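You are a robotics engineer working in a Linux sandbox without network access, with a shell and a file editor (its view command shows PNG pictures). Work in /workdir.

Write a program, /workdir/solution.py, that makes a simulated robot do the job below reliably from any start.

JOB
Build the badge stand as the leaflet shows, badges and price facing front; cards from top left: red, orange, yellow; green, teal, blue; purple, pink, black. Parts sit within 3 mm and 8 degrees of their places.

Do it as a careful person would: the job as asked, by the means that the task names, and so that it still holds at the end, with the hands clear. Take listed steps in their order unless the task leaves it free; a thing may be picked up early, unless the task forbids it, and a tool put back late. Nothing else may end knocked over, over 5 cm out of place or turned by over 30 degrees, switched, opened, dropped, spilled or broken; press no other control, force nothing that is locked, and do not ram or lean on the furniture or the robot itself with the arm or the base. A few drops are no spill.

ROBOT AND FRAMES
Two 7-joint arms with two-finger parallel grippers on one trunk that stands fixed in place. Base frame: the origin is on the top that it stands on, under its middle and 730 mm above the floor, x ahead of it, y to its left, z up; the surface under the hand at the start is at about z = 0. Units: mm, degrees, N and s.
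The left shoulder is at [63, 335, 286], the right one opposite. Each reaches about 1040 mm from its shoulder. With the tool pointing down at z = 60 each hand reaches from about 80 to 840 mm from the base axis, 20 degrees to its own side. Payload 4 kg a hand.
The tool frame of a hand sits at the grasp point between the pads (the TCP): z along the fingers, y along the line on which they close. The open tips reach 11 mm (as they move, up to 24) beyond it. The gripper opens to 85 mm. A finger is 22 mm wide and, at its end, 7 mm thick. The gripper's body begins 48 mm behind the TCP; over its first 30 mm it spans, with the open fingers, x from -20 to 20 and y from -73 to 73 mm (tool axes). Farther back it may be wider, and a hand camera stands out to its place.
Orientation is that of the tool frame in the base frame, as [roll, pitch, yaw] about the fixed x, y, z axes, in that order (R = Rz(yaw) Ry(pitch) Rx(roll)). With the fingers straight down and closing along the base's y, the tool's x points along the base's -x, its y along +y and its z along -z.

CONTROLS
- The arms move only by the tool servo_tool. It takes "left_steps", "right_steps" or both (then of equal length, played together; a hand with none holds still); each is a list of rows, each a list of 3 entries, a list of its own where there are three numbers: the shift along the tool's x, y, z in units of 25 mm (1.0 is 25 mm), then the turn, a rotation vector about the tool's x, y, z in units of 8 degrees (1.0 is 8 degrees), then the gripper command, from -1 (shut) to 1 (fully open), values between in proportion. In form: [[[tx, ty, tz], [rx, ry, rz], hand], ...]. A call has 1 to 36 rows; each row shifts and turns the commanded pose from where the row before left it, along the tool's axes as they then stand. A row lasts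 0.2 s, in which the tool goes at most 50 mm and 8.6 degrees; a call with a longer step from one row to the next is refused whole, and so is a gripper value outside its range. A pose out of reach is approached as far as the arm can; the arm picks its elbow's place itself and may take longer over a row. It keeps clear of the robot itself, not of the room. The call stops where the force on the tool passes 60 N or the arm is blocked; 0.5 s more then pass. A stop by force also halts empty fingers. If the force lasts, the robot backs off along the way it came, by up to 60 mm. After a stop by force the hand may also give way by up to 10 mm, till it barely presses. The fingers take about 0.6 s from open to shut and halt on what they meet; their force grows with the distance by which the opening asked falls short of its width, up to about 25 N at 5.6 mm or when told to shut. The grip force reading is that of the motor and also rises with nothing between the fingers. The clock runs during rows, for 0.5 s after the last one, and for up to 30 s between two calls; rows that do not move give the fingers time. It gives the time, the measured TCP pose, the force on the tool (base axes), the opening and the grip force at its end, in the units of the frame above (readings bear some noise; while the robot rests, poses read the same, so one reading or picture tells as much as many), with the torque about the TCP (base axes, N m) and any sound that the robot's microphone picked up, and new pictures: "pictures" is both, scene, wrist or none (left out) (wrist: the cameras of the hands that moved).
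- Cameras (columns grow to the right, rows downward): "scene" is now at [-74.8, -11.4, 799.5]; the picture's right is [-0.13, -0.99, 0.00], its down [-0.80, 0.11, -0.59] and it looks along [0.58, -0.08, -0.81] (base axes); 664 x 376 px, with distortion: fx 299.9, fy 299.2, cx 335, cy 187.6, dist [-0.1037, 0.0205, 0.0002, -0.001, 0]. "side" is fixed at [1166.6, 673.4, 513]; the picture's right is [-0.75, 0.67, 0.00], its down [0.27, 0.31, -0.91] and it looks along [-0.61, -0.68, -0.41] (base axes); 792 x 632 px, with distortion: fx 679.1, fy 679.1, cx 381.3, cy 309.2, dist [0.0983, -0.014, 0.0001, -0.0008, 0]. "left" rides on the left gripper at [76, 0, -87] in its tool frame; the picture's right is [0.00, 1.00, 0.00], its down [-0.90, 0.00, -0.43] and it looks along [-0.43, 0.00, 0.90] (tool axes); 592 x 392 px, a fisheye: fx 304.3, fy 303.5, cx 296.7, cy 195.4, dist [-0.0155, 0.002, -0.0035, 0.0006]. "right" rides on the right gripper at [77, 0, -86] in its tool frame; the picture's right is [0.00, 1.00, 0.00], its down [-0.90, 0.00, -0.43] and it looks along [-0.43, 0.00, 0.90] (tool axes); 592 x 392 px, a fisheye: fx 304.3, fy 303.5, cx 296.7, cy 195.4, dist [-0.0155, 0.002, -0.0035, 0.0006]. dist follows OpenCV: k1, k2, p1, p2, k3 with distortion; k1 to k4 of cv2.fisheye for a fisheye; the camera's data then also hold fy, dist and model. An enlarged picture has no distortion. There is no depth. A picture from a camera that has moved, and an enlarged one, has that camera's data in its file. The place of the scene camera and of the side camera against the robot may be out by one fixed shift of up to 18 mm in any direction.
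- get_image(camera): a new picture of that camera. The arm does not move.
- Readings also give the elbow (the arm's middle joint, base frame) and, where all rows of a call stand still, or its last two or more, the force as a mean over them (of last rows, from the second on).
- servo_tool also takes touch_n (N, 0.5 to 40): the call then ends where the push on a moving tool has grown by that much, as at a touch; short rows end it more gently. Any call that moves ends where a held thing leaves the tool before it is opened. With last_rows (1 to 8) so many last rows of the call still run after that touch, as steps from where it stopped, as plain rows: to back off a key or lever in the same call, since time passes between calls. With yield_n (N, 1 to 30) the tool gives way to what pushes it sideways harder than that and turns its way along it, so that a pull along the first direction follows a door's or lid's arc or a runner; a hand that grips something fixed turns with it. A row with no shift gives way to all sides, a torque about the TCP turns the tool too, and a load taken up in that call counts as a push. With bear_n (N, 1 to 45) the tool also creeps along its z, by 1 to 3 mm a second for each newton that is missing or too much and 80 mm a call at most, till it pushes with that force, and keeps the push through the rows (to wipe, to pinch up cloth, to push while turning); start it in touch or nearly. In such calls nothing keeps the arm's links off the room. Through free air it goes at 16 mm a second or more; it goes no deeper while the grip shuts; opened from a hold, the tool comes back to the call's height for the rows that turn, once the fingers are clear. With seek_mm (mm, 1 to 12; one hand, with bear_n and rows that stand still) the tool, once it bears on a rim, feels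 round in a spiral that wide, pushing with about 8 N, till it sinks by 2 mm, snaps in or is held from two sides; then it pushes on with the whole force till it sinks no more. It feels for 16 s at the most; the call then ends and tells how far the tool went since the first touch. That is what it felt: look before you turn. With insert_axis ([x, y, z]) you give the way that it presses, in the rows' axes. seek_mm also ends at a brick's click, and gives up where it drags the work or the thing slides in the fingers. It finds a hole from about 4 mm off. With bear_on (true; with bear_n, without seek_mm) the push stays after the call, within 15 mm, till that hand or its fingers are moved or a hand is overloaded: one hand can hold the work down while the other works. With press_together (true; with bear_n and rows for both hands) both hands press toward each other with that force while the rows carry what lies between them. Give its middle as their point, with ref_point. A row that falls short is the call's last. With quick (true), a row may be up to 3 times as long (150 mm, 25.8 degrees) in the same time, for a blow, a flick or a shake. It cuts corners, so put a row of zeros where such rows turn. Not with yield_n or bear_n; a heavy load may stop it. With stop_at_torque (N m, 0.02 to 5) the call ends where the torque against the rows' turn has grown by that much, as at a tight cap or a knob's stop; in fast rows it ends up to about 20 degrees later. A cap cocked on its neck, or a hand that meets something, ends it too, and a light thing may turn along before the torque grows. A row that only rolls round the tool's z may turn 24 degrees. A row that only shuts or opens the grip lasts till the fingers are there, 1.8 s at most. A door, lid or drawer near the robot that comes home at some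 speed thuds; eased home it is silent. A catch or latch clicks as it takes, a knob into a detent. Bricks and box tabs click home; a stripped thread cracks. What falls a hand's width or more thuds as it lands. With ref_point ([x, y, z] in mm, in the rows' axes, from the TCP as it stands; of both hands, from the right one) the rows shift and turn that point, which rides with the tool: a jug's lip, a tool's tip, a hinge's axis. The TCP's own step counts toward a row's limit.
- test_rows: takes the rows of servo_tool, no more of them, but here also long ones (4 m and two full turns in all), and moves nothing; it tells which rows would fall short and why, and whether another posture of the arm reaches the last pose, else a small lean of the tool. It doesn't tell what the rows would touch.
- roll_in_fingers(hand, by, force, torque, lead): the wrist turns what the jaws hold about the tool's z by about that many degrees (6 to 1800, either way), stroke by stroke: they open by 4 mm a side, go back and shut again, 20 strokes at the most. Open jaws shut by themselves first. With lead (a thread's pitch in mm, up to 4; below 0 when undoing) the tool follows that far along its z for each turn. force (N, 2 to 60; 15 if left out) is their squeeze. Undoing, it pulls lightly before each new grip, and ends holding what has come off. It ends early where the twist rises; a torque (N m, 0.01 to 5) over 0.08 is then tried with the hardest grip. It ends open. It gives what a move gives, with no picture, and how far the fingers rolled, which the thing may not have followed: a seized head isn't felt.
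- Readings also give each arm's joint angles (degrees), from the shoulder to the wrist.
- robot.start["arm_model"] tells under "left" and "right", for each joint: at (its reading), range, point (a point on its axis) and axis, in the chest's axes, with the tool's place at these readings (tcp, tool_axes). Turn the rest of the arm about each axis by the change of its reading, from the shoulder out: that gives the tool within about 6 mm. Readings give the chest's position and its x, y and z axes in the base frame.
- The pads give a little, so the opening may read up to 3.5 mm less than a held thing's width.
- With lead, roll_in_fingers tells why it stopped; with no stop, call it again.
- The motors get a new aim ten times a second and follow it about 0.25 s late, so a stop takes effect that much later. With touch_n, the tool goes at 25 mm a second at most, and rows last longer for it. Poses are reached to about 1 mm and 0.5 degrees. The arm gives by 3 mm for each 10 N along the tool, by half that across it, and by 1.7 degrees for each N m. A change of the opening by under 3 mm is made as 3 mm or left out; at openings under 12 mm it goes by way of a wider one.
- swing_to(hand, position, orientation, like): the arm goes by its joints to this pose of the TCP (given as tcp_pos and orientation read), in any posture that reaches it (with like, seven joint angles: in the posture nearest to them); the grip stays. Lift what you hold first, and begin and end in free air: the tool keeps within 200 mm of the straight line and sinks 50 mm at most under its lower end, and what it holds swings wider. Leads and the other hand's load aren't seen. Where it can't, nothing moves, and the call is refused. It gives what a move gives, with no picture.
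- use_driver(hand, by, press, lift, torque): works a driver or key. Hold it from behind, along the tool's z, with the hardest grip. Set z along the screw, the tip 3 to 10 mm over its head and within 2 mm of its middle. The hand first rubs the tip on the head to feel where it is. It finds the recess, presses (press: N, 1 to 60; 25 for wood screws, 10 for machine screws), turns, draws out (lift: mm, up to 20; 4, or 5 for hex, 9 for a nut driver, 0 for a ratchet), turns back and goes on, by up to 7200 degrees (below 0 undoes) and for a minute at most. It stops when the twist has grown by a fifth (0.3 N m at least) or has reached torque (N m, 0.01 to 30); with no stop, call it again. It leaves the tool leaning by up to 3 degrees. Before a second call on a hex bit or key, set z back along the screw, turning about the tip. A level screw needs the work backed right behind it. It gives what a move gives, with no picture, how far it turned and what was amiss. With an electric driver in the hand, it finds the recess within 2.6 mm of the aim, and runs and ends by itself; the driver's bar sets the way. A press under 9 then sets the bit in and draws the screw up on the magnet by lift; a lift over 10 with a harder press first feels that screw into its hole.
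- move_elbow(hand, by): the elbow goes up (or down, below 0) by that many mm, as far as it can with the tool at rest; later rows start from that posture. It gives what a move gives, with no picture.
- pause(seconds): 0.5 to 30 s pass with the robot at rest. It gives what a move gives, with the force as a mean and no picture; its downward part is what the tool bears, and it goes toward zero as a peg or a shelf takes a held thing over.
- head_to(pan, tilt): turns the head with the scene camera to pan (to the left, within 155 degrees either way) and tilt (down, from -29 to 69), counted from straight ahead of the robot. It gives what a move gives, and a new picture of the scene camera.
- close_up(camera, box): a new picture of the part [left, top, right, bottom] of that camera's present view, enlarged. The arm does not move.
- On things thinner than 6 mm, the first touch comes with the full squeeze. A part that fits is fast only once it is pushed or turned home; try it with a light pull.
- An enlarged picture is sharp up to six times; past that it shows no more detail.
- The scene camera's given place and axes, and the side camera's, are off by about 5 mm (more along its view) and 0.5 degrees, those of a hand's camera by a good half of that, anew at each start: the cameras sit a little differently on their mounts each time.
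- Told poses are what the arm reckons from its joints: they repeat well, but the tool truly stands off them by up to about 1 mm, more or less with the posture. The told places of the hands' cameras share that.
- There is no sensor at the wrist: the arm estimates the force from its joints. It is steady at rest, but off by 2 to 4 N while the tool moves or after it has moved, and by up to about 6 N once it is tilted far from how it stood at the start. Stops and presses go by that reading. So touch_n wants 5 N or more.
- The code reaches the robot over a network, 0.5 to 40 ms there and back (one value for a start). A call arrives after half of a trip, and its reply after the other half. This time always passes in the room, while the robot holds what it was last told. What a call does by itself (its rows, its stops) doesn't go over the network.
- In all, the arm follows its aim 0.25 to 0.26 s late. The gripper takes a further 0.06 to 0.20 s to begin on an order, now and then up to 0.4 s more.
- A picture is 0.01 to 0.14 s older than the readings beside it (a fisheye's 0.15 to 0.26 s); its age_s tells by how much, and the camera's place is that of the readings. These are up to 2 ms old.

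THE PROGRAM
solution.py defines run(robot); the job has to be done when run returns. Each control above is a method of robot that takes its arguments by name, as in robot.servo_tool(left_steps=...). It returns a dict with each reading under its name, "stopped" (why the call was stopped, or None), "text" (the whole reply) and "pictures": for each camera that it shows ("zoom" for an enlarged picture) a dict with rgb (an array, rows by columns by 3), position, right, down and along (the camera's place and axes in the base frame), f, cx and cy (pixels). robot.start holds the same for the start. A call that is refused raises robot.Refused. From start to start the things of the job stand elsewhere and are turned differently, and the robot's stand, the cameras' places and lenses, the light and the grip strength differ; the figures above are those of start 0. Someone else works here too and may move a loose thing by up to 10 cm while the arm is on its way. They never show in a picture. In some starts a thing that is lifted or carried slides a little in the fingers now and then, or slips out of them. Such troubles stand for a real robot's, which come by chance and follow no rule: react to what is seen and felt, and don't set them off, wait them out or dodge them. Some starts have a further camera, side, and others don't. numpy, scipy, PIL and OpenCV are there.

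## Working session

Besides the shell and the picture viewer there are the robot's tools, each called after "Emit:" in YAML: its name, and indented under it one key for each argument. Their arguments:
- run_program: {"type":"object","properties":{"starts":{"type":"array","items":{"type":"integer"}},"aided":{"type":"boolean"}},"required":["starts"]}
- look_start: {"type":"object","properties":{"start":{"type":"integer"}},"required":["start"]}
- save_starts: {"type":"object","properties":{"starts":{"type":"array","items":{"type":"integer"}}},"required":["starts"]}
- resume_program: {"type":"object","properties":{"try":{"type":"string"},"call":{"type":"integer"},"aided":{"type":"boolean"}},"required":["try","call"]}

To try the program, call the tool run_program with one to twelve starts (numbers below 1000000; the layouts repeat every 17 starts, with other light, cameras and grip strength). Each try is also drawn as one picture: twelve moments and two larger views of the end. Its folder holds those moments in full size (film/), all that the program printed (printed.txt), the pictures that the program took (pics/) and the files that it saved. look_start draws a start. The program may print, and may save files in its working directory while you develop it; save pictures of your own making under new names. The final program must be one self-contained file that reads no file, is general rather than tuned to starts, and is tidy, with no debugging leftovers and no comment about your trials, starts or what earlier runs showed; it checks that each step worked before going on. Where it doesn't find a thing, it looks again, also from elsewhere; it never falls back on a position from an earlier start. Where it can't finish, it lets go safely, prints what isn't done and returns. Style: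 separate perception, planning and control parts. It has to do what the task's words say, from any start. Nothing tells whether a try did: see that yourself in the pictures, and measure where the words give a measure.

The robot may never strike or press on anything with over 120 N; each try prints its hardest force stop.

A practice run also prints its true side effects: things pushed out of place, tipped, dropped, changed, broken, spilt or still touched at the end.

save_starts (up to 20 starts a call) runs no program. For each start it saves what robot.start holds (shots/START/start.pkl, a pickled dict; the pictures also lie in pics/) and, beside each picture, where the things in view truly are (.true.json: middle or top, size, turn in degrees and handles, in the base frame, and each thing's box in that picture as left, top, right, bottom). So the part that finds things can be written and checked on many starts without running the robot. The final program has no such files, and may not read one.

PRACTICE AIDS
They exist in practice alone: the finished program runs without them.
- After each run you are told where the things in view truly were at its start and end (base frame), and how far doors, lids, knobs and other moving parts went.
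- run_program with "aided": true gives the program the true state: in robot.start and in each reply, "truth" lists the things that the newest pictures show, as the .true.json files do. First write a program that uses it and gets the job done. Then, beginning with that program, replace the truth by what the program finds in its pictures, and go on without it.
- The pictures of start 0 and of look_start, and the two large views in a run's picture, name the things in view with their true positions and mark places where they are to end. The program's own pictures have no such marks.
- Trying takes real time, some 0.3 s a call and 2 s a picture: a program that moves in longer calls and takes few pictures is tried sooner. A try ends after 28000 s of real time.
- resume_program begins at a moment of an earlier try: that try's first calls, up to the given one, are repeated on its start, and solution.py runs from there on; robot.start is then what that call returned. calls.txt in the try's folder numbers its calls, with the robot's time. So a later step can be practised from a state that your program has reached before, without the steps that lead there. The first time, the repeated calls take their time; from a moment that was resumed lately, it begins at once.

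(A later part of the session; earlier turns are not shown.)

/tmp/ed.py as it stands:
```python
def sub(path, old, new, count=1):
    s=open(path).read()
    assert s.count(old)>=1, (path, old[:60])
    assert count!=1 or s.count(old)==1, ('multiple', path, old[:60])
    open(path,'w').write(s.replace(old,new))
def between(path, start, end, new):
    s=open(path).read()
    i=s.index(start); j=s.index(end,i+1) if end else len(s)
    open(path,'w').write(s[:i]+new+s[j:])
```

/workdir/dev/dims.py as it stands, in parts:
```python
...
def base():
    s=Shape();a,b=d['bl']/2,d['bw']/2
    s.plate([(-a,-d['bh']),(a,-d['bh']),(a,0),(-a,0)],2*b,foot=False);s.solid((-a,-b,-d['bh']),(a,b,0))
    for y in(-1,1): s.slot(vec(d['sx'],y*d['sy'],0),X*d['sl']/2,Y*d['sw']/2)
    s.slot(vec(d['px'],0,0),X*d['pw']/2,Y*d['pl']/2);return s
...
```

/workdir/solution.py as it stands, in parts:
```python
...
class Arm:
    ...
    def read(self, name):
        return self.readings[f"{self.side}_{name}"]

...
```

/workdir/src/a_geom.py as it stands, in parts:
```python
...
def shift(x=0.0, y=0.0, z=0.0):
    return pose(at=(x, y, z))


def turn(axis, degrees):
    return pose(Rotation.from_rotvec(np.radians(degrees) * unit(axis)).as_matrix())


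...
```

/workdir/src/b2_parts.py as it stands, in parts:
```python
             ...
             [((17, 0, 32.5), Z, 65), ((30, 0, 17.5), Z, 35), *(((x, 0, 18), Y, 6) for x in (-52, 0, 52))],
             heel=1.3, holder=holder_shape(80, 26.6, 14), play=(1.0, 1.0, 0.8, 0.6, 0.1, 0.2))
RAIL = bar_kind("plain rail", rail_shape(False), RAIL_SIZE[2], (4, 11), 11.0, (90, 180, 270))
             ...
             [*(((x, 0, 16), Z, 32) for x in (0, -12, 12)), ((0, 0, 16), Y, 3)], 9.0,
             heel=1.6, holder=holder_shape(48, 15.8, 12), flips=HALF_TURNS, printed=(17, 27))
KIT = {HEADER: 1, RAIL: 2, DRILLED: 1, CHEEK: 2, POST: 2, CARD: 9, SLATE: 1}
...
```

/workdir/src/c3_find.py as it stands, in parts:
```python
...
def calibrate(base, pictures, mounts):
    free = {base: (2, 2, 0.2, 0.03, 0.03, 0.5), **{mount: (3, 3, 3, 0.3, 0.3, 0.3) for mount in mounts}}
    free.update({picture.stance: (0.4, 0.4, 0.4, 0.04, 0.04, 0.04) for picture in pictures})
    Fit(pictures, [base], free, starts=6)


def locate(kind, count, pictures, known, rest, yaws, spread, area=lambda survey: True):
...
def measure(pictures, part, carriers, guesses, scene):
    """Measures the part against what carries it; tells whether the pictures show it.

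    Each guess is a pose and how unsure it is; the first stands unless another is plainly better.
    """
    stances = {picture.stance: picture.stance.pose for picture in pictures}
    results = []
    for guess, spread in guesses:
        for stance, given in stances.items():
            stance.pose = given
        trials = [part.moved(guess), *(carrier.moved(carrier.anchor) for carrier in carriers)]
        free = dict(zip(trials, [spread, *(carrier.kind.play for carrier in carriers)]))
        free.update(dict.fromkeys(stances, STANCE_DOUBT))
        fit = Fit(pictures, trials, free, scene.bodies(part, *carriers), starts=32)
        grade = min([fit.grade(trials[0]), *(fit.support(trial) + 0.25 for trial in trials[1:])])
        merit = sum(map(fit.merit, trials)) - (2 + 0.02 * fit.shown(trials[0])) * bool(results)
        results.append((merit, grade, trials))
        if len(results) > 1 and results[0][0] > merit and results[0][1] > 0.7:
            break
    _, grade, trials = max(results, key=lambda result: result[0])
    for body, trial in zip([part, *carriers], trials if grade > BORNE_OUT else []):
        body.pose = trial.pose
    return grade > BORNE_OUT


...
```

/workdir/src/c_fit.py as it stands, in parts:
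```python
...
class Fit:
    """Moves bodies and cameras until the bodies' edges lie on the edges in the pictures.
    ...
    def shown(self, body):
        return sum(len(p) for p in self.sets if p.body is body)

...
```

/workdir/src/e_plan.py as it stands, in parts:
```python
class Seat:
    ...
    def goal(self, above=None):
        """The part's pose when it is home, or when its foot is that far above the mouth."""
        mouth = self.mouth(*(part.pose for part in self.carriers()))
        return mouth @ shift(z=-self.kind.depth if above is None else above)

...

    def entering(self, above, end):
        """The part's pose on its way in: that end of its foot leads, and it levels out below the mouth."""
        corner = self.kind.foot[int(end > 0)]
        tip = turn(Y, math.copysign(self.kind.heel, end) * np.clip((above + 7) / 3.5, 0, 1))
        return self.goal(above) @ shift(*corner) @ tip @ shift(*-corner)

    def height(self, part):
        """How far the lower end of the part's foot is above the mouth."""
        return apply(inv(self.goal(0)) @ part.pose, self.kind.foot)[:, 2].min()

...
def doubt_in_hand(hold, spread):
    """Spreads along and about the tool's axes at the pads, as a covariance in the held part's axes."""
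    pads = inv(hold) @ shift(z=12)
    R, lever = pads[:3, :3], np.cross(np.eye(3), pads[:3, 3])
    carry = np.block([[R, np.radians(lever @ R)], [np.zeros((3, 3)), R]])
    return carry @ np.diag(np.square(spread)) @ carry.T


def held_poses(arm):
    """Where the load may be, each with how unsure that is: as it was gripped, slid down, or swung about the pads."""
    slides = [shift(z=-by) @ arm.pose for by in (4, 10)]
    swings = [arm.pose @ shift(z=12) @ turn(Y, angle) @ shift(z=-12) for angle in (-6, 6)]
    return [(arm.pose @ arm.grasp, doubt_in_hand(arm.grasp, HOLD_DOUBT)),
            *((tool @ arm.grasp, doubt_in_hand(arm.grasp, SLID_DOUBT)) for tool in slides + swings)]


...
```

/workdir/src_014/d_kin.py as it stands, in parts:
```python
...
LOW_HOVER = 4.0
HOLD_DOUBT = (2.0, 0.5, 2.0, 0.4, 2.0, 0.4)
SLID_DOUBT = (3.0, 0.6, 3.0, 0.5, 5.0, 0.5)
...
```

```bash
cd /workdir && cat src/g_job.py dev/trace.py dev/build.sh dev/refit.py dev/viz.py dev/stat.py dev/tr.sh
```

```text
class Builder:
    """Builds the stand with both arms: one works while the other watches."""

    def __init__(self, robot):
        readings = dict(robot.start)
        self.arms = [Arm(robot, side, readings) for side in HANDS]
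        self.scene = None
        self.steps = []

    @property
    def seats(self):
        return [seat for step in self.steps for seat in step]

    def other(self, arm):
        return self.arms[arm is self.arms[0]]

    def picture(self, arm, points=None):
        return arm.picture([body for each in self.arms for body in each.bodies()], points)

    def close_ups(self, arm, scopes):
        """A close-up of each group of points, all from where the arm stands."""
        pictures = [self.picture(arm, points) for points in scopes]
        for picture in pictures:
            picture.stance = pictures[0].stance
        return pictures

    # ---- getting about ----

    def obstacles(self):
        return self.scene.bodies(*(arm.load for arm in self.arms)) if self.scene else []

    def reach(self, arm, *goals, rest=3):
        """Takes the arm to the first of the goals that it can get to, and returns that goal, or None."""
        for goal in goals:
            moves = passage(arm, self.other(arm), goal, self.obstacles())
            if moves is not None and not any(mover.journey(path, rest) for mover, path in moves if path):
                return goal
        return None

    def travel(self, arm, *goals, rest=3):
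        """Like reach, but if no goal can be had, it puts the arm's posture right and insists."""
        goal = self.reach(arm, *goals, rest=rest)
        if goal is None:
            for each in (self.other(arm), arm):
                self.reach(each, parked(each), rest=0)
            arm.swing(parked(arm))
            goal = self.reach(arm, *goals, rest=rest)
        if goal is None:
            raise Trouble(f"the {arm.side} arm finds no way")
        return goal

    # ---- looking round ----

    def sweep(self, stations):
        pictures = []
        for arm in self.arms:
            for x, y, z, heading in stations:
                self.reach(arm, arm.kin.eased(shift(x, arm.sign * y, z) @ tool_down(arm.sign * heading)))
                pictures.append(self.picture(arm))
            self.travel(arm, parked(arm), rest=0)
        return pictures

    def survey(self):
        """Finds the base and all the parts, looking again from elsewhere for what is lacking."""
        for arm in self.arms:
            arm.swing(parked(arm))
        pictures = []
        for stations in SWEEPS:
            pictures += self.sweep(stations)
            self.scene = self.scene or self.set_scene(pictures)
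            for _ in range(3 if self.scene else 0):
                self.scene.search(pictures)
                complete = not self.scene.lacking()
                self.inspect_sheets()
                if not self.scene.lacking():
                    self.scene.name_cards()
                    return
                if not complete:
                    break
        raise Trouble("not all parts are to be seen")

    def set_scene(self, pictures):
        """Finds the base and calibrates the hand cameras on it."""
        mounts = [arm.mount for arm in self.arms]
        base = find_base(pictures, mounts)
        if base is None:
            return None
        close = []
        for arm in self.arms:
            for heading, dip in ((-90, 70), (180, 85), (90, 80)):
                T = look_pose(base.pose[:3, 3], 290, arm.sign * heading, dip)
                if arm.kin.reaches(T) and self.reach(arm, T) is not None:
                    close.append(self.picture(arm, apply(base.pose, BASE.shape.corners * 1.15)))
            self.travel(arm, parked(arm), rest=0)
        calibrate(base, pictures + close, mounts)
        self.steps = leaflet_steps(base)
        return Scene(base, pictures)

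    def inspect_sheets(self):
        """Looks at the faces of the cards and the slate, and gives up those that can't be made out."""
        for sheet in self.scene.of(CARD, SLATE):
            for swing in (0, 25, -25, 180):
                unread = [part for part in self.scene.of(CARD, SLATE) if part.tint is None]
                if sheet not in unread:
                    break
                toward = sheet.pose[:3, 1] * np.sign(-sheet.pose[0, 1])
                near = [part for part in unread if gap(part.pose, sheet.pose)[0] < (120 if swing == 0 else 1)]
                points = np.vstack([part.corners() for part in near])
                target = (points.min(0) + points.max(0)) / 2
                heading = math.degrees(math.atan2(toward[1], toward[0])) + swing
                arm = self.arms[int(target[1] < 0)]
                poses = viewpoints(arm, target, self.scene.bodies(), [], heading + vec(0, 15, -15, 180),
                                   (52, 62), (280, 220))
                if self.reach(arm, *poses) is not None:
                    picture = self.picture(arm, points)
                    for part in near:
                        self.scene.inspect(part, picture)
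            if sheet in self.scene.parts and sheet.tint is None:
                self.scene.parts.remove(sheet)

    def look_round(self, target, radius):
        """Close-ups of the surroundings of the target from several sides."""
        pictures = []
        for arm, poses in ring_of_views(self.arms, target, self.obstacles(), 7).items():
            for T in poses:
                arm.opening = 85.0
                if self.reach(arm, T) is not None:
                    pictures.append(self.picture(arm, target + radius * np.vstack([np.eye(3)[:2], -np.eye(3)[:2], Z / 2])))
        return pictures

    def find_again(self, part, seat):
        """Looks for a mislaid part where it was last known to be, and then farther off."""
        usual = [part.pose, seat.rest(), *(holder.pose for holder in part.holders)]
        last, radius = vec(*part.middle[:2], min(part.middle[2], 100) / 2), 130 + part.kind.foot[1, 0]
        for offset in (0 * X, 200 * Y, -200 * Y, 170 * X, -200 * X):
            pictures = self.look_round(last + offset, radius)
            if len(pictures) > 2 and self.scene.recover(part, pictures, usual, (last + offset, radius)):
                return
        raise Trouble(f"the {part.name} is not to be seen")

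    # ---- one part ----

    def fill(self, seat):
        """Builds a part into the seat, starting afresh whenever it turns out to be somewhere else."""
        for _ in range(TRIES):
            try:
                self.install(self.fetch(seat), seat)
                return
            except Mislaid as trouble:
                print(f"{trouble}; looking for it")
                self.find_again(trouble.part, seat)
                if seat.take(trouble.part):
                    return
        raise Trouble(f"the {seat.name} could not be built in")

    def fetch(self, seat):
        """Picks up a part for the seat and returns the grip on it."""
        built = [each.part for each in self.seats]
        parts = [part for part in self.scene.parts if seat.suits(part) and part not in built]
        twins = [each for each in self.seats if each is not seat and not each.part and each.suits(parts[0])]
        grip = choose_part(self.arms, parts, seat, twins[0] if twins else None, self.scene)
        if grip is None:
            raise Trouble(f"there is no grip for the {seat.name}")
        grip.part.pose = grip.part.pose @ turn(Z, grip.spin)
        self.pick(grip, seat)
        return grip

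    def post(self, grip, at, carriers=()):
        """Puts the other arm where it can watch the gripped part at that pose; returns all the places that would do."""
        observer = self.other(grip.arm)
        observer.opening = 85.0
        passing = [grip.at(raised(T, 60)) for T in (at, grip.part.pose)]
        lookouts = Lookouts(observer, grip, at, carriers, passing, self.scene.bodies(grip.part))
        self.travel(observer, *lookouts.best(), parked(observer))
        return lookouts

    def sight(self, grip, watched):
        """Measures the part that is about to be picked up; tells whether the pictures show it there."""
        part = grip.part
        points = part.corners()
        pictures = [self.picture(grip.arm, points)]
        trial = part.moved(part.pose)
        free = {trial: (1.5, 1.5, 0.8, 1.5, 0.1, 1) if part.stands else (2, 2, 0.8, 0.4, 0.2, 0.6)}
        if watched:
            pictures.append(self.picture(self.other(grip.arm), points))
            free[pictures[1].stance] = STANCE_DOUBT
        there = Fit(pictures, [trial], free, self.scene.bodies(part)).grade(trial) > BORNE_OUT
        if there:
            part.pose = trial.pose
        return there

    def pick(self, grip, seat):
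        """Takes hold of the part and lifts it clear.  A part that lies loose is watched up to the last moment."""
        arm, part = grip.arm, grip.part
        loose = not part.stands
        if loose:
            self.post(grip, part.pose)
        at = grip.at(part.gripped)
        clear = part.bounds()[1][2] - at[2, 3] + fingertip(grip.width) + 10
        arm.opening = grip.opening
        hover = arm.kin.eased(backed(at, clear + (40 if loose else 20)))
        self.travel(arm, hover)
        try:
            if loose and arm.move([arm.kin.eased(backed(at, clear), 4)], 3, pace=5, touch_n=8):
                raise Mislaid(part, "is in the fingers' way")
            if not self.sight(grip, loose) and loose:
                raise Mislaid(part, "is not where it was")
            at = grip.at(part.gripped)
            if arm.move([arm.kin.eased(backed(at, clear), 4)], 0, pace=15) or \
                    arm.move([backed(at, min(clear, LIFT)), at], 1, pace=5, touch_n=8):
                raise Mislaid(part, "is in the fingers' way")
            if not arm.clasp(grip.width, grip.delicate) or not (part.holders or self.sight(grip, True)):
                raise Mislaid(part, "is not rightly between the fingers")
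            arm.take(part, squared(inv(arm.pose) @ part.gripped, inv(grip.tool)))
            self.post(grip, seat.goal(LOW_HOVER), seat.carriers())
            if arm.move([raised(arm.aim, LIFT)], 0, pace=5):
                raise Mislaid(part, "does not come up")
        except Mislaid:
            arm.load = None
            arm.grip(grip.opening)
            arm.move([backed(arm.aim, LIFT / 2), hover], pace=10)
            raise

    def install(self, grip, seat):
        """Carries the held part to its seat, sets it in, lets go and checks that it sits."""
        arm, part = grip.arm, grip.part
        self.travel(arm, seat.goal(HIGH_HOVER) @ inv(arm.hold))
        lookouts = self.post(grip, seat.goal(LOW_HOVER), seat.carriers())
        for attempt in range(6):
            if self.line_up(arm, seat, lookouts, attempt):
                if self.press_home(arm, seat, attempt):
                    break
                arm.move([raised(arm.pose, HIGH_HOVER - seat.height(part))], 3, pace=4)
            self.travel(self.other(arm), *lookouts.best(), parked(self.other(arm)))
        else:
            self.set_down(arm)
            raise Mislaid(part, "did not go in")
        self.release(arm, grip.opening)
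        part.pose = seat.rest()
        guesses = [(part.pose, seat.kind.play), (raised(part.pose, 3), seat.kind.play + SITTING_HIGH)]
        if not (measure(self.watch(arm, seat, part), part, seat.carriers(), guesses, self.scene) and seat.take(part)):
            raise Mislaid(part, "does not seem to sit right")

    def watch(self, worker, seat, part):
        """Close-ups by both hand cameras of where the part meets its seat."""
        return [picture for arm in (worker, self.other(worker)) for picture in self.close_ups(arm, seat.scopes(part))]

    def line_up(self, arm, seat, lookouts, attempt):
        """Brings the held part right over its seat, even if it slid in the fingers; tells whether it could be seen.

        After a first rough measurement, the other arm looks from several places.
        """
        part, observer = arm.load, self.other(arm)
        for step in range(5):
            pictures, used = self.watch(arm, seat, part), [observer.aim]
            while step and len(used) < (3 if attempt else 2):
                if self.reach(observer, *lookouts.best(used)) is None:
                    break
                used.append(observer.aim)
                pictures += self.close_ups(observer, seat.scopes(part))
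            seen = measure(pictures, part, seat.carriers(), held_poses(arm), self.scene)
            if seen:
                arm.correct(inv(arm.pose) @ part.pose)
                if step and (seat.miss(part.pose, LOW_HOVER) < (1.5, 1.5, 2.0)).all():
                    break
                arm.creep(seat.goal(LOW_HOVER) @ inv(arm.hold))
            elif step:
                break
        lookouts.spent += used
        return seen

    def press_home(self, arm, seat, attempt):
        """Lowers the part into its seat, feeling about wherever it stalls; tells whether it is home."""
        part, back, depth = arm.load, inv(arm.hold), seat.kind.depth
        level = seat.height(part)
        for _ in range(3):
            heights = np.arange(-depth - 0.1, min(level, LOW_HOVER) - 0.5, 1.3)[::-1]
            arm.follow([seat.entering(h, back[0, 3]) @ back for h in heights], 2, touch_n=6)
            level = seat.height(part)
            if level < 1.3 - depth:
                break
            arm.follow([seat.entering(max(level + z, -depth), back[0, 3]) @ shift(x, y) @ back
                        for x, y, z in rosette(min(1.4 + 0.3 * attempt, 2.4))], touch_n=11)
            level, stalled = seat.height(part), level
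            if level > stalled - 1.2:
                break
        return seat.height(part) + depth < (1.5 if attempt < 2 else 3.0)

    def release(self, arm, opening):
        """Takes the pressure off, opens the fingers and draws them clear."""
        arm.move([raised(arm.pose, 1.0)], 1)
        part, arm.load = arm.load, None
        arm.grip(opening)
        clear = part.bounds()[1][2] - arm.pose[2, 3] + fingertip(opening) + 12
        arm.move([raised(arm.aim, min(clear, LIFT)), arm.kin.eased(raised(arm.aim, clear), 6)], 3, pace=10)

    def set_down(self, arm):
        """Lowers the held part onto a free patch of the mat, or else onto what is below it, and lets go."""
        self.reach(arm, *resting_places(arm, self.scene))
        arm.move([raised(arm.aim, -arm.load.bounds()[0][2] - 5)], 1, pace=4, touch_n=6)
        self.release(arm, min(arm.width + 12, 85))

    # ---- the whole job ----

    def build(self):
        for seat in self.seats:
            if seat.part is None:
                self.fill(seat)

    def stand_clear(self):
        """Lets go of whatever is still held, and takes both hands away."""
        for arm in sorted(self.arms, key=lambda arm: arm.load is None):
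            with contextlib.suppress(Trouble):
                if arm.load is not None:
                    self.set_down(arm)
            self.reach(arm, parked(arm))


TRIES = 6
SWEEPS = (((520, 290, 250, -90), (640, 110, 250, -90), (690, 230, 250, 180), (530, 210, 250, 180)),
          ((420, 330, 270, -45), (650, 380, 230, -135), (420, 100, 330, -90), (720, 60, 200, 135)))


def run(robot):
    builder = Builder(robot)
    try:
        builder.survey()
        builder.build()
    except Trouble as trouble:
        print(trouble)
    builder.stand_clear()


import time as _time, pickle as _pickle, traceback as _tb
np.set_printoptions(suppress=True,precision=2,linewidth=250)
_log=open('trace.txt','w');_n=[0];_calls=[0];_b=[None]
def _say(*a):
    print(f'[{_calls[0]} t={_b[0].arms[0].readings["t"]:.0f}]' if _b[0] else '',*a,file=_log,flush=True)
def _overlay(pic,fit):
    im=np.clip((pic.rgb[...,::-1]/255.)**.8*255,0,255).astype(np.uint8).copy()
    for p in fit.sets:
        if p.picture is not pic: continue
        for a,c,mt in zip(*pic_ends(p),p.match):
            m=(a+c)/2;a=m+(a-m)*.4;c=m+(c-m)*.4
            cv2.line(im,tuple(int(v) for v in a*16),tuple(int(v) for v in c*16),(255,0,255) if mt>.3 else (255,255,0),1,cv2.LINE_AA,4)
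    return np.pad(im,((0,592-im.shape[0]),(0,0),(0,0)))
def pic_ends(p): return p.ends
def _slim(d): return dict(d,rgb=None,jpg=cv2.imencode('.jpg',np.asarray(d['rgb']),[1,96])[1])
def _kn(b): return next((k.name for k in (*KIT,BASE) if k.shape is b.shape),b.name)
_F=Fit.__init__
def _finit(self,pictures,bodies,free,others=(),starts=24):
    quiet=len({id(p.stance) for p in pictures})>4
    if not quiet:
        before={b:b.pose.copy() for b in free}
        st=dict(pics=[dict(data=_slim(p.data),stance=p.stance.pose.copy(),mount=p.mount.pose.copy(),screens=[(s.shape.boxes,s.pose) for s in p.screens]) for p in pictures],
                bodies=[(_kn(b),b.pose.copy(),free.get(b)) for b in bodies],stances=[free.get(p.stance) for p in pictures],
                others=[(getattr(b,'kind',b).name,b.pose.copy(),b.shape.boxes) for b in others if b not in bodies])
    _F(self,pictures,bodies,free,others,starts)
    if quiet: return
    _n[0]+=1
    _pickle.dump(st,open(f'f{_n[0]:03d}.pkl','wb'))
    cv2.imwrite(f'f{_n[0]:03d}.jpg',np.hstack([_overlay(p,self) for p in pictures]),[1,85])
    _say(f'  fit{_n[0]}',' | '.join(f'{b.name[:6]} s={self.support(b):.2f}/{self.shown(b)} x={self.support(b,X):.2f} z={self.support(b,Z):.2f}'+f' m={self.merit(b):.0f}'+(f' d={untwist(inv(before[b])@b.pose)}' if b in before and i==0 else '') for i,b in enumerate(bodies)),
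         *[f'st={untwist(inv(before[p.stance])@p.stance.pose)[:3]}' for p in {id(p.stance):p for p in pictures}.values() if p.stance in before])
Fit.__init__=_finit
_P=Picture.__init__
def _pinit(self,data,mount=None,screens=()):
    _P(self,data,mount,screens);self.data=data
    if _b[0]: _calls[0]+=1
Picture.__init__=_pinit
_C=Arm.call
def _call(self,action,**k):
    _calls[0]+=1;r=_C(self,action,**k)
    if 'by' in k or 'like' in k: _say('  ELBOW' if 'by' in k else '  SWING',self.side,np.array(self.read('joint angles')).round(0),self.kin.posture(self.pose).round(0))
    if r: _say('  call',self.side,'stop:',r and r[:60],'pos',self.pose[:3,3],'F',np.array(self.read('ft_force')),'w',self.read('gripper_width'))
    t=self.readings.get('text','')
    for l in t.splitlines():
        if any(w in l.lower() for w in('sound','heard','thud','click','short','microphone')): _say('  text:',l[:200])
    return r
Arm.call=_call
def _wrap(cls,name,post=None,pre=None):
    f=getattr(cls,name)
    def w(self,*a,**k):
        if pre: pre(self,*a,**k)
        try: r=f(self,*a,**k)
        except Trouble as e:
            _say('TROUBLE in',name,type(e).__name__,e);raise
        if post: post(self,r,*a,**k)
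        return r
    setattr(cls,name,w)
_wrap(Builder,'__init__',lambda s,r,*a:_b.__setitem__(0,s))
_wrap(Builder,'survey',lambda s,r:_say('SURVEY',[untwist(a.mount.pose) for a in s.arms],s.scene.base.pose[:3,3],' '.join(f'{p.name}({p.pose[0,3]:.0f},{p.pose[1,3]:.0f},{p.pose[2,3]:.0f},{yaw_of(p.pose):.0f})' for p in s.scene.parts)))
_wrap(Builder,'fill',pre=lambda s,seat:(_snapshot(s,f'seat{s.seats.index(seat):02d}'),_say('SEAT',seat.name)),post=lambda s,r,seat:_say('DONE',seat.name,untwist(inv(seat.rest())@seat.part.pose) if seat.part else None,_true_near(seat.part) if seat.part else ''))
_wrap(Builder,'pick',pre=lambda s,g,*a:_say(' pick',g.arm.side,g.part.pose[:3,3],'tool',g.tool[:3,3],'lean',round(180-tilt_of(g.at(g.part.gripped))),'w',g.width,'open',g.opening),
      post=lambda s,r,g,*a:_say('  held w',g.arm.read('gripper_width'),'f',g.arm.read('finger_force'),'J',np.array(g.arm.read('joint angles')).round(0)))
_M=measure
def measure(pictures,part,carriers,guesses,scene):
    r=_M(pictures,part,carriers,guesses,scene)
    seat=next((x for x in _b[0].seats if not x.part and x.suits(part)),None)
    _say('   err',r,len(pictures),untwist(inv(seat.goal(0))@part.pose) if seat else part.pose[:3,3]);return r
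_wrap(Builder,'press_home',lambda s,r,a,seat,n:_say('  pressed',n,r,untwist(inv(seat.goal(0))@a.load.pose) if a.load else None,'F',np.array(a.read('ft_force'))))
_wrap(Builder,'reach',lambda s,r,a,*g,**k:r is None and _say('  NOREACH',a.side,len(g)))
_wrap(Builder,'install');_wrap(Builder,'set_down',pre=lambda s,a:_say(' SETDOWN'))
_wrap(Builder,'find_again',pre=lambda s,p,seat:(_snapshot(s,f'lost{_calls[0]}',(s.scene.parts.index(p),s.seats.index(seat))),_say(' LOOKING for',p.name,p.pose[:3,3],f'lost{_calls[0]}')),post=lambda s,r,p,seat:_say(' FOUND',p.name,p.middle,'x',p.pose[:3,0],'z',p.pose[:3,2],_true_near(p)))
def _pics(pics): return [dict(data=p.data,stance=p.stance.pose.copy(),mount=p.mount.pose.copy(),screens=[(x.shape.boxes,x.pose) for x in p.screens]) for p in pics]
def _state(S): return dict(base=S.base.pose,mat=(S.mat.shape.boxes,S.mat.pose),fixtures=[f.pose for f in S.fixtures],
        parts=[(p.kind.name,p.name,p.pose,[h.pose for h in p.holders],p.tint,p.anchor) for p in S.parts])
def _scene(st):
    K={k.name:k for k in KIT};S=Scene.__new__(Scene);S.base=Part(BASE,st['base']);S.mistaken=[];S.parts=[]
    sh=Shape();sh.boxes=st['mat'][0];S.mat=Body('mat',sh,st['mat'][1]);S.ground=[S.mat,Body('table',block((-200,-1000,-40),(1200,1000,0)),np.eye(4))]
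    S.fixtures=[Part(LEAFLET,T) for T in st['fixtures']]
    for k,n,T,hs,tint,por in st['parts']:
        p=Part(K[k],T);p.name,p.tint,p.anchor=n,tint,T if por is None else por
        for h,H in zip(p.holders,hs): h.pose=H
        S.parts.append(p)
    return S
def _snapshot(s,name,lost=None):
    r=s.arms[0].robot
    _pickle.dump(dict(scene=_state(s.scene),call=_calls[0],lost=lost,seats=[s.scene.parts.index(x.part) if x.part else None for x in s.seats],
        arms=[(a.aim,a.opening,a.mount.pose) for a in s.arms],readings={k:v for k,v in s.arms[0].readings.items() if k not in('pictures','truth')},
        start={k:(v if k!='pictures' else {c:v[c] for c in HANDS}) for k,v in r.start.items() if k!='truth'}),open(name+'.pkl','wb'))
def _restore(robot,st):
    class R:
        start=st['start'];Refused=getattr(robot,'Refused',None)
        def __getattr__(s,n): return getattr(robot,n)
    b=Builder(R());b.arms[0].readings.update(st['readings']);b.scene=_scene(st['scene']);b.steps=leaflet_steps(b.scene.base);_calls[0]=st['call']
    for x,i in zip(b.seats,st['seats']): x.part=None if i is None else b.scene.parts[i]
    for a,(aim,op,m) in zip(b.arms,st['arms']): a.aim,a.opening,a.mount.pose=aim,op,m
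    return b
def _dump_recover(S,p,pics,usual,region):
    _pickle.dump(dict(scene=_state(S),part=S.parts.index(p),pics=_pics(pics),usual=usual,region=region,truth=dict(_truth.get('all',{}))),open(f'rec{_calls[0]}.pkl','wb'))
_wrap(Scene,'recover',lambda s,r,*a:_say('  recover',r),_dump_recover)
_truth={}
def _dump_search(s,pics):
    _pickle.dump(dict(base=s.base.pose,pics=[dict(data=p.data,stance=p.stance.pose.copy(),mount=p.mount.pose.copy(),screens=[(x.shape.boxes,x.pose) for x in p.screens]) for p in pics]),open('search.pkl','wb'))
_wrap(Scene,'search',lambda s,r,pics:_say('SEARCH lacking',s.lacking(),len(pics)),_dump_search)
_wrap(Scene,'inspect',lambda s,r,p,pic:_say('   inspect',p.name,p.pose[:2,3],round(yaw_of(p.pose)),p.tint,'' if p in s.parts else 'MISTAKEN'))
class _Spy:
    def __init__(s,r): s.r=r;s.start=r.start;s.Refused=r.Refused
    def __getattr__(s,n):
        f=getattr(s.r,n)
        def g(**k):
            out=f(**k);_truth['now']=out.get('truth') or _truth.get('now')
            if n in('close_up','get_image'):
                for t in out.get('truth') or []: _truth.setdefault('all',{})[t['name']]=t
            return out
        return g
def _true_near(p):
    c=p.corners().mean(0);ts=_truth.get('now') or []
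    if isinstance(ts,dict): ts=[t for v in ts.values() for t in (v['things'] if isinstance(v,dict) else v)]
    ts=[t for t in ts if 'centre' in t]
    if not ts: return ''
    t=min(ts,key=lambda t:np.linalg.norm(c-t['centre']));return f"TRUE {t['name']} {t['centre']} yaw {t['yaw']} tilt {t['tilt']} z {t.get('foot_top_z')}"
_run=run
def run(robot):
    t=_time.time()
    try: _run(_Spy(robot))
    except Exception: _say(_tb.format_exc());print(_tb.format_exc()[-600:])
    _say('END real',round(_time.time()-t),'cpu',round(_time.process_time()))
#!/bin/bash
cd /workdir; cat $(ls src/*.py | sort -t/ -k2,2 | python3 -c "
import sys
o='a_geom b_shape b2_parts c_fit c2_search c3_find d_kin e_plan f_control g_job'.split()
have=set(l.strip() for l in sys.stdin)
print(' '.join(f'src/{n}.py' for n in o if f'src/{n}.py' in have))") "$@" > solution.py
import pickle,sys,numpy as np
sys.path.insert(0,'/workdir/dev');from viz import *
g=load(*'a_geom b_shape b2_parts c_fit c2_search c3_find d_kin e_plan f_control g_job'.split());globals().update(g)
np.set_printoptions(suppress=True,precision=2,linewidth=200)
KINDS={k.name:k for k in (*KIT,BASE,LEAFLET)}
def boxed(name,boxes,at):
    s=Shape();s.boxes=boxes;return Body(name,s,at)
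def reload(f):
    st=pickle.load(open(f,'rb'));pics=[];free={}
    for p,sp in zip(st['pics'],st['stances']):
        if p['data'].get('jpg') is not None: p['data']['rgb']=cv2.imdecode(p['data']['jpg'],1)
        q=Picture(p['data'],Body('m',None,p['mount']),[boxed('screen',b,T) for b,T in p['screens']]);q.stance.pose=p['stance'];pics.append(q)
        q.stance=next((o.stance for o in pics if np.allclose(o.stance.pose,q.stance.pose)),q.stance)
        if sp is not None: free[q.stance]=sp
    bodies=[]
    for n,T,sp in st['bodies']:
        b=Part(KINDS[n],T) if n in KINDS else Body(n,bodies[0].kind.holder,T);bodies.append(b)
        if sp is not None: free[b]=sp
    others=[boxed(n,b,T) for n,T,b in st['others']]
    return pics,bodies,free,others
import cv2,numpy as np,sys
sys.path.insert(0,'/workdir/dev');from mont import mont
ALL='a_geom b_shape b2_parts c_fit c2_search c3_find d_kin e_plan f_control g_job'.split()
def load(*names):
    g={}
    exec(''.join(open(f'/workdir/src/{n}.py').read() for n in names),g);return g
def overlay(g,pic,bodies,others=(),label='',up=1):
    im=np.clip(pic.rgb[...,::-1],0,255).astype(np.uint8).copy()
    if up>1: im=cv2.resize(im,None,fx=up,fy=up,interpolation=cv2.INTER_CUBIC)
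    for b in bodies:
        p=g['Probes'](pic,b,list(bodies)+list(others))
        for a,c in zip(*p.ends):
            m=(a+c)/2;a=m+(a-m)*.5;c=m+(c-m)*.5
            cv2.line(im,tuple(int(v) for v in ((a+.5)*up-.5)*16),tuple(int(v) for v in ((c+.5)*up-.5)*16),(255,0,255),1,cv2.LINE_AA,4)
    cv2.putText(im,label,(5,22),0,.7,(0,255,255),2)
    return im
import sys,glob,re,collections
for f in sorted(glob.glob(f'/workdir/runs/{sys.argv[1]}_*/trace.txt')):
    out=[];seat=None
    for l in open(f):
        if ' SEAT ' in l: seat=l.split('SEAT ')[1].strip();out.append([seat,''])
        m=re.search(r'pressed (\d) (\w+) \[\s*(\S+)\s+(\S+)\s+(\S+)',l)
        if m: out[-1][1]+=('+' if m[2]=='True' else f'({float(m[5]):.0f})')
        if 'err False' in l: out[-1][1]+='?'
        if 'LOOKING' in l: out[-1][1]+='L'
    print(f.split('/')[-2],len(out),'; '.join(f'{a}:{b[:60]}' for a,b in out if b!='+'))
#!/bin/bash
# tr.sh run from to
awk -v a="$2" -v b="$3" '{n=$1; gsub(/\[/,"",n); if (n+0>=a && n+0<=b) print}' /workdir/runs/$1/trace.txt | cut -c1-${4:-230}
```

```bash
cd /workdir && cp -r src src_015 && cat > /tmp/e.py <<'EOF'
import sys
sys.path.insert(0,'/workdir/dev');from ed import *
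sub('src/c3_find.py','''    Fit(pictures, [base], free, starts=6)
''','''    Fit(pictures, [base], free, starts=6)
    base.anchor = base.pose
''')
sub('src/d_kin.py','''HOLD_DOUBT = (2.0''','''FIRM_DOUBT = (0.8, 0.4, 0.8, 0.3, 0.6, 0.3)
HOLD_DOUBT = (2.0''')
sub('src/e_plan.py','''    return [(arm.pose @ arm.grasp, doubt_in_hand(arm.grasp, HOLD_DOUBT)),
''','''    return [*((arm.pose @ arm.grasp, doubt_in_hand(arm.grasp, doubt)) for doubt in (FIRM_DOUBT, HOLD_DOUBT)),
''')
sub('src/c3_find.py','''- (2 + 0.02 * fit.shown(trials[0])) * bool(results)''','''- (3 + 0.025 * fit.shown(trials[0])) * bool(results)''')
sub('src/c3_find.py','''if len(results) > 1 and results[0][0] > merit and results[0][1] > 0.7:''','''if len(results) == 3 and results[0][0] > max(results[1][0], merit) and results[0][1] > 0.7:''')
between('src/e_plan.py','    def entering(','    def height(','''    def entering(self, above, end):
        """The part's pose on its way in: that end of its foot leads, drawn in a little, until it is below the mouth."""
        sign = np.sign(self.kind.heel) * (1 if end > 1 else -1)
        corner = self.kind.foot[int(sign > 0)]
        inward, tip = np.interp(above, (-3.5, -1.5), (0, 1.5)), np.interp(above, (-8, -5), (0, self.kind.heel))
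        return self.goal(above) @ shift(*corner - sign * inward * X) @ turn(Y, sign * tip) @ shift(*-corner)

''')
sub('src/b2_parts.py','heel=1.3,','heel=1.9,')
sub('src/b2_parts.py','heel=1.6,','heel=2.8,')
EOF
python3 /tmp/e.py && cat dev/ed.py && sed -n 20,32p src/e_plan.py && grep -h "LOOKING\|FOUND\|recover" runs/01[345]_*/trace.txt | head -0; for f in runs/01[2345]_*/trace.txt; do grep -H -m3 "TROUBLE in install\|TROUBLE in pick\|FOUND" $f | cut -c1-220; done
```

```text
def sub(path, old, new, count=1):
    s=open(path).read()
    assert s.count(old)>=1, (path, old[:60])
    assert count!=1 or s.count(old)==1, ('multiple', path, old[:60])
    open(path,'w').write(s.replace(old,new))
def between(path, start, end, new):
    s=open(path).read()
    i=s.index(start); j=s.index(end,i+1) if end else len(s)
    open(path,'w').write(s[:i]+new+s[j:])
        return self.goal() @ turn(X, self.kind.slump)

    def entering(self, above, end):
        """The part's pose on its way in: that end of its foot leads, drawn in a little, until it is below the mouth."""
        sign = np.sign(self.kind.heel) * (1 if end > 1 else -1)
        corner = self.kind.foot[int(sign > 0)]
        inward, tip = np.interp(above, (-3.5, -1.5), (0, 1.5)), np.interp(above, (-8, -5), (0, self.kind.heel))
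        return self.goal(above) @ shift(*corner - sign * inward * X) @ turn(Y, sign * tip) @ shift(*-corner)

    def height(self, part):
        """How far the lower end of the part's foot is above the mouth."""
        return apply(inv(self.goal(0)) @ part.pose, self.kind.foot)[:, 2].min()

runs/013_start0/trace.txt:[160 t=313] TROUBLE in install Mislaid the drilled rail slipped out of the fingers
runs/013_start0/trace.txt:[246 t=537]  FOUND drilled rail [812.59 332.25  16.21] x [ 0.5   0.87 -0.01] z [ 0.04 -0.02  1.  ] TRUE dowel post [725.0, 325.0, 61.0] yaw 90.0 tilt 0 z [9.0, 113.0]
runs/013_start0/trace.txt:[253 t=555] TROUBLE in pick Mislaid the drilled rail is not where it was
runs/013_start1/trace.txt:[236 t=455] TROUBLE in install Trouble the right arm finds no way
runs/013_start12/trace.txt:[151 t=311] TROUBLE in install Mislaid the drilled rail slipped out of the fingers
runs/013_start12/trace.txt:[166 t=350]  FOUND drilled rail [ 575.18 -213.37   20.48] x [1. 0. 0.] z [-0. -0.  1.] TRUE drilled rail [575.0, -213.0, 20.0] yaw -180.0 tilt 0 z [9.0, 31.0]
runs/013_start12/trace.txt:[310 t=586] TROUBLE in pick Mislaid the blue card slipped out of the fingers
runs/013_start13/trace.txt:[175 t=329] TROUBLE in pick Mislaid the red card is not where it was
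runs/013_start13/trace.txt:[190 t=359]  FOUND red card [562.44 219.84  44.75] x [-0.01  1.   -0.  ] z [0.07 0.   1.  ] TRUE red badge card [564.0, 220.0, 44.0] yaw 90.0 tilt 4 z [9.0, 79.0]
runs/013_start13/trace.txt:[214 t=397] TROUBLE in pick Mislaid the orange card is not where it was
runs/013_start14/trace.txt:[72 t=192] TROUBLE in install Mislaid the cheek slipped out of the fingers
runs/013_start16/trace.txt:[176 t=362] TROUBLE in install Mislaid the red card slipped out of the fingers
runs/013_start2/trace.txt:[262 t=490] TROUBLE in install Trouble the right arm finds no way
runs/013_start20/trace.txt:[305 t=534] TROUBLE in install Trouble the right arm finds no way
runs/013_start3/trace.txt:[195 t=366] TROUBLE in pick Mislaid the red card is not where it was
runs/013_start3/trace.txt:[210 t=396]  FOUND red card [561.99 220.66  44.51] x [-0.  1.  0.] z [ 0.07 -0.    1.  ] TRUE red badge card [564.0, 220.0, 44.0] yaw 90.0 tilt 4 z [9.0, 79.0]
runs/013_start3/trace.txt:[289 t=511] TROUBLE in install Trouble the right arm finds no way
runs/013_start4/trace.txt:[78 t=190] TROUBLE in install Mislaid the cheek slipped out of the fingers
runs/013_start5/trace.txt:[246 t=445] TROUBLE in pick Mislaid the teal card is not where it was
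runs/013_start5/trace.txt:[260 t=481]  FOUND teal card [512.33 220.11  44.43] x [ 0.  1. -0.] z [0.08 0.   1.  ] TRUE teal badge card [514.0, 220.0, 44.0] yaw 90.0 tilt 4 z [9.0, 79.0]
runs/013_start5/trace.txt:[287 t=521] TROUBLE in pick Mislaid the blue card is not where it was
runs/013_start8/trace.txt:[160 t=322] TROUBLE in install Mislaid the red card slipped out of the fingers
runs/013_start8/trace.txt:[174 t=347]  FOUND red card [561.53 220.06  44.61] x [-0.  1. -0.] z [0.06 0.   1.  ] TRUE red badge card [564.0, 220.0, 44.0] yaw 90.0 tilt 4 z [9.0, 79.0]
runs/013_start8/trace.txt:[197 t=384] TROUBLE in pick Mislaid the orange card is not where it was
runs/014_start17/trace.txt:[145 t=299] TROUBLE in pick Mislaid the drilled rail is not where it was
runs/014_start17/trace.txt:[161 t=338]  FOUND drilled rail [ 563.92 -281.4    20.5 ] x [-1.    0.08 -0.  ] z [0.   0.02 1.  ] TRUE drilled rail [563.0, -281.0, 20.0] yaw 176.0 tilt 0 z [9.0, 31.0]
runs/014_start19/trace.txt:[52 t=146] TROUBLE in install Mislaid the cheek slipped out of the fingers
runs/014_start21/trace.txt:[132 t=284] TROUBLE in pick Mislaid the plain rail slipped out of the fingers
runs/014_start21/trace.txt:[149 t=326]  FOUND plain rail [ 574.21 -154.29   20.24] x [-1. -0.  0.] z [0. 0. 1.] TRUE plain rail [575.0, -156.0, 20.0] yaw -180.0 tilt 0 z [9.0, 31.0]
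runs/014_start21/trace.txt:[206 t=413] TROUBLE in install Mislaid the drilled rail does not seem to sit right
runs/014_start22/trace.txt:[149 t=312] TROUBLE in pick Mislaid the drilled rail is not where it was
runs/014_start22/trace.txt:[166 t=353]  FOUND drilled rail [ 555.4  -262.72   20.33] x [1.   0.01 0.  ] z [-0.  0.  1.] TRUE drilled rail [556.0, -263.0, 20.0] yaw -180.0 tilt 0 z [9.0, 31.0]
runs/014_start22/trace.txt:[376 t=682] TROUBLE in pick Mislaid the dowel is not where it was
runs/014_start23/trace.txt:[102 t=239] TROUBLE in install Mislaid the plain rail slipped out of the fingers
runs/014_start23/trace.txt:[119 t=282]  FOUND plain rail [ 570.62 -263.38   20.85] x [-0.99  0.1   0.  ] z [0.   0.01 1.  ] TRUE plain rail [570.0, -264.0, 20.0] yaw 174.0 tilt 90 z [9.0, 31.0]
runs/014_start23/trace.txt:[215 t=452] TROUBLE in install Mislaid the plain rail did not go in
runs/014_start24/trace.txt:[138 t=284] TROUBLE in install Mislaid the cheek did not go in
runs/014_start24/trace.txt:[155 t=326]  FOUND cheek [ 559.74 -161.05   57.66] x [1. 0. 0.] z [-0. -0.  1.] TRUE stepped cheek [559.0, -161.0, 57.0] yaw -180.0 tilt 0 z [9.0, 104.0]
runs/014_start24/trace.txt:[562 t=942] TROUBLE in install Mislaid the price slate does not seem to sit right
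runs/014_start26/trace.txt:[365 t=621] TROUBLE in pick Mislaid the dowel is not where it was
runs/014_start28/trace.txt:[265 t=457] TROUBLE in pick Mislaid the teal card is not where it was
runs/014_start28/trace.txt:[277 t=479]  FOUND teal card [511.17 221.95  44.24] x [ 0.  1. -0.] z [0.06 0.   1.  ] TRUE teal badge card [514.0, 220.0, 44.0] yaw 90.0 tilt 4 z [9.0, 79.0]
runs/014_start28/trace.txt:[339 t=589] TROUBLE in pick Mislaid the pink card is not where it was
runs/014_start30/trace.txt:[311 t=561] TROUBLE in pick Mislaid the pink card is not where it was
runs/014_start30/trace.txt:[325 t=590]  FOUND pink card [560.85 320.01  44.09] x [0. 1. 0.] z [ 0.07 -0.    1.  ] TRUE price slate [660.0, 320.0, 25.0] yaw 90.0 tilt 0 z [9.0, 41.0]
runs/014_start30/trace.txt:[491 t=853] TROUBLE in install Mislaid the header did not go in
runs/014_start32/trace.txt:[297 t=540] TROUBLE in pick Mislaid the purple card is not where it was
runs/014_start32/trace.txt:[311 t=583]  FOUND purple card [511.61 218.65  43.63] x [-0.  1. -0.] z [0.09 0.   1.  ] TRUE purple badge card [514.0, 220.0, 44.0] yaw 90.0 tilt 4 z [9.0, 79.0]
runs/014_start32/trace.txt:[377 t=688] TROUBLE in pick Mislaid the dowel is not where it was
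runs/015_start24/trace.txt:[563 t=992] TROUBLE in install Mislaid the price slate did not go in
runs/015_start24/trace.txt:[579 t=1037]  FOUND price slate [ 480.84 -199.05   25.15] x [ 1. -0.  0.] z [-0.   -0.02  1.  ] TRUE price slate [481.0, -199.0, 25.0] yaw 0.0 tilt 0 z [9.0, 41.0]
runs/015_start25/trace.txt:[581 t=976] TROUBLE in install Mislaid the price slate did not go in
runs/015_start25/trace.txt:[616 t=1073]  FOUND price slate [ 482.38 -195.94   24.27] x [ 1.    0.01 -0.  ] z [0.   0.01 1.  ] TRUE price slate [481.0, -199.0, 25.0] yaw 1.0 tilt 0 z [9.0, 41.0]
runs/015_start27/trace.txt:[56 t=155] TROUBLE in install Mislaid the cheek slipped out of the fingers
runs/015_start29/trace.txt:[129 t=282] TROUBLE in install Mislaid the cheek does not seem to sit right
runs/015_start29/trace.txt:[147 t=324]  FOUND cheek [559.76 112.69  65.24] x [ 1. -0.  0.] z [-0.  0.  1.] TRUE stepped cheek [559.0, 113.0, 66.0] yaw 180.0 tilt 0 z [18.0, 113.0]
runs/015_start29/trace.txt:[242 t=495] TROUBLE in install Mislaid the cheek does not seem to sit right
runs/015_start30/trace.txt:[100 t=252] TROUBLE in install Mislaid the cheek does not seem to sit right
runs/015_start30/trace.txt:[120 t=298]  FOUND cheek [559.37 112.62  70.82] x [ 1.   -0.    0.08] z [-0.08  0.    1.  ] TRUE stepped cheek [561.0, 113.0, 71.0] yaw 180.0 tilt 5 z [18.0, 124.0]
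runs/015_start33/trace.txt:[102 t=242] TROUBLE in pick Mislaid the plain rail is not where it was
runs/015_start33/trace.txt:[119 t=283]  FOUND plain rail [ 643.34 -164.11   20.07] x [ 1.    0.01 -0.  ] z [0.   0.02 1.  ] TRUE plain rail [643.0, -164.0, 20.0] yaw -179.0 tilt 0 z [9.0, 31.0]
runs/015_start33/trace.txt:[344 t=615] TROUBLE in install Mislaid the blue card slipped out of the fingers
```

```bash
cd /workdir && dev/build.sh dev/trace.py && python3 -c "import ast;ast.parse(open('solution.py').read())" && du -sh runs && df -h /workdir | tail -1
```

```text
11G	runs
/dev/vda        252G   13G   69G  16% /
```

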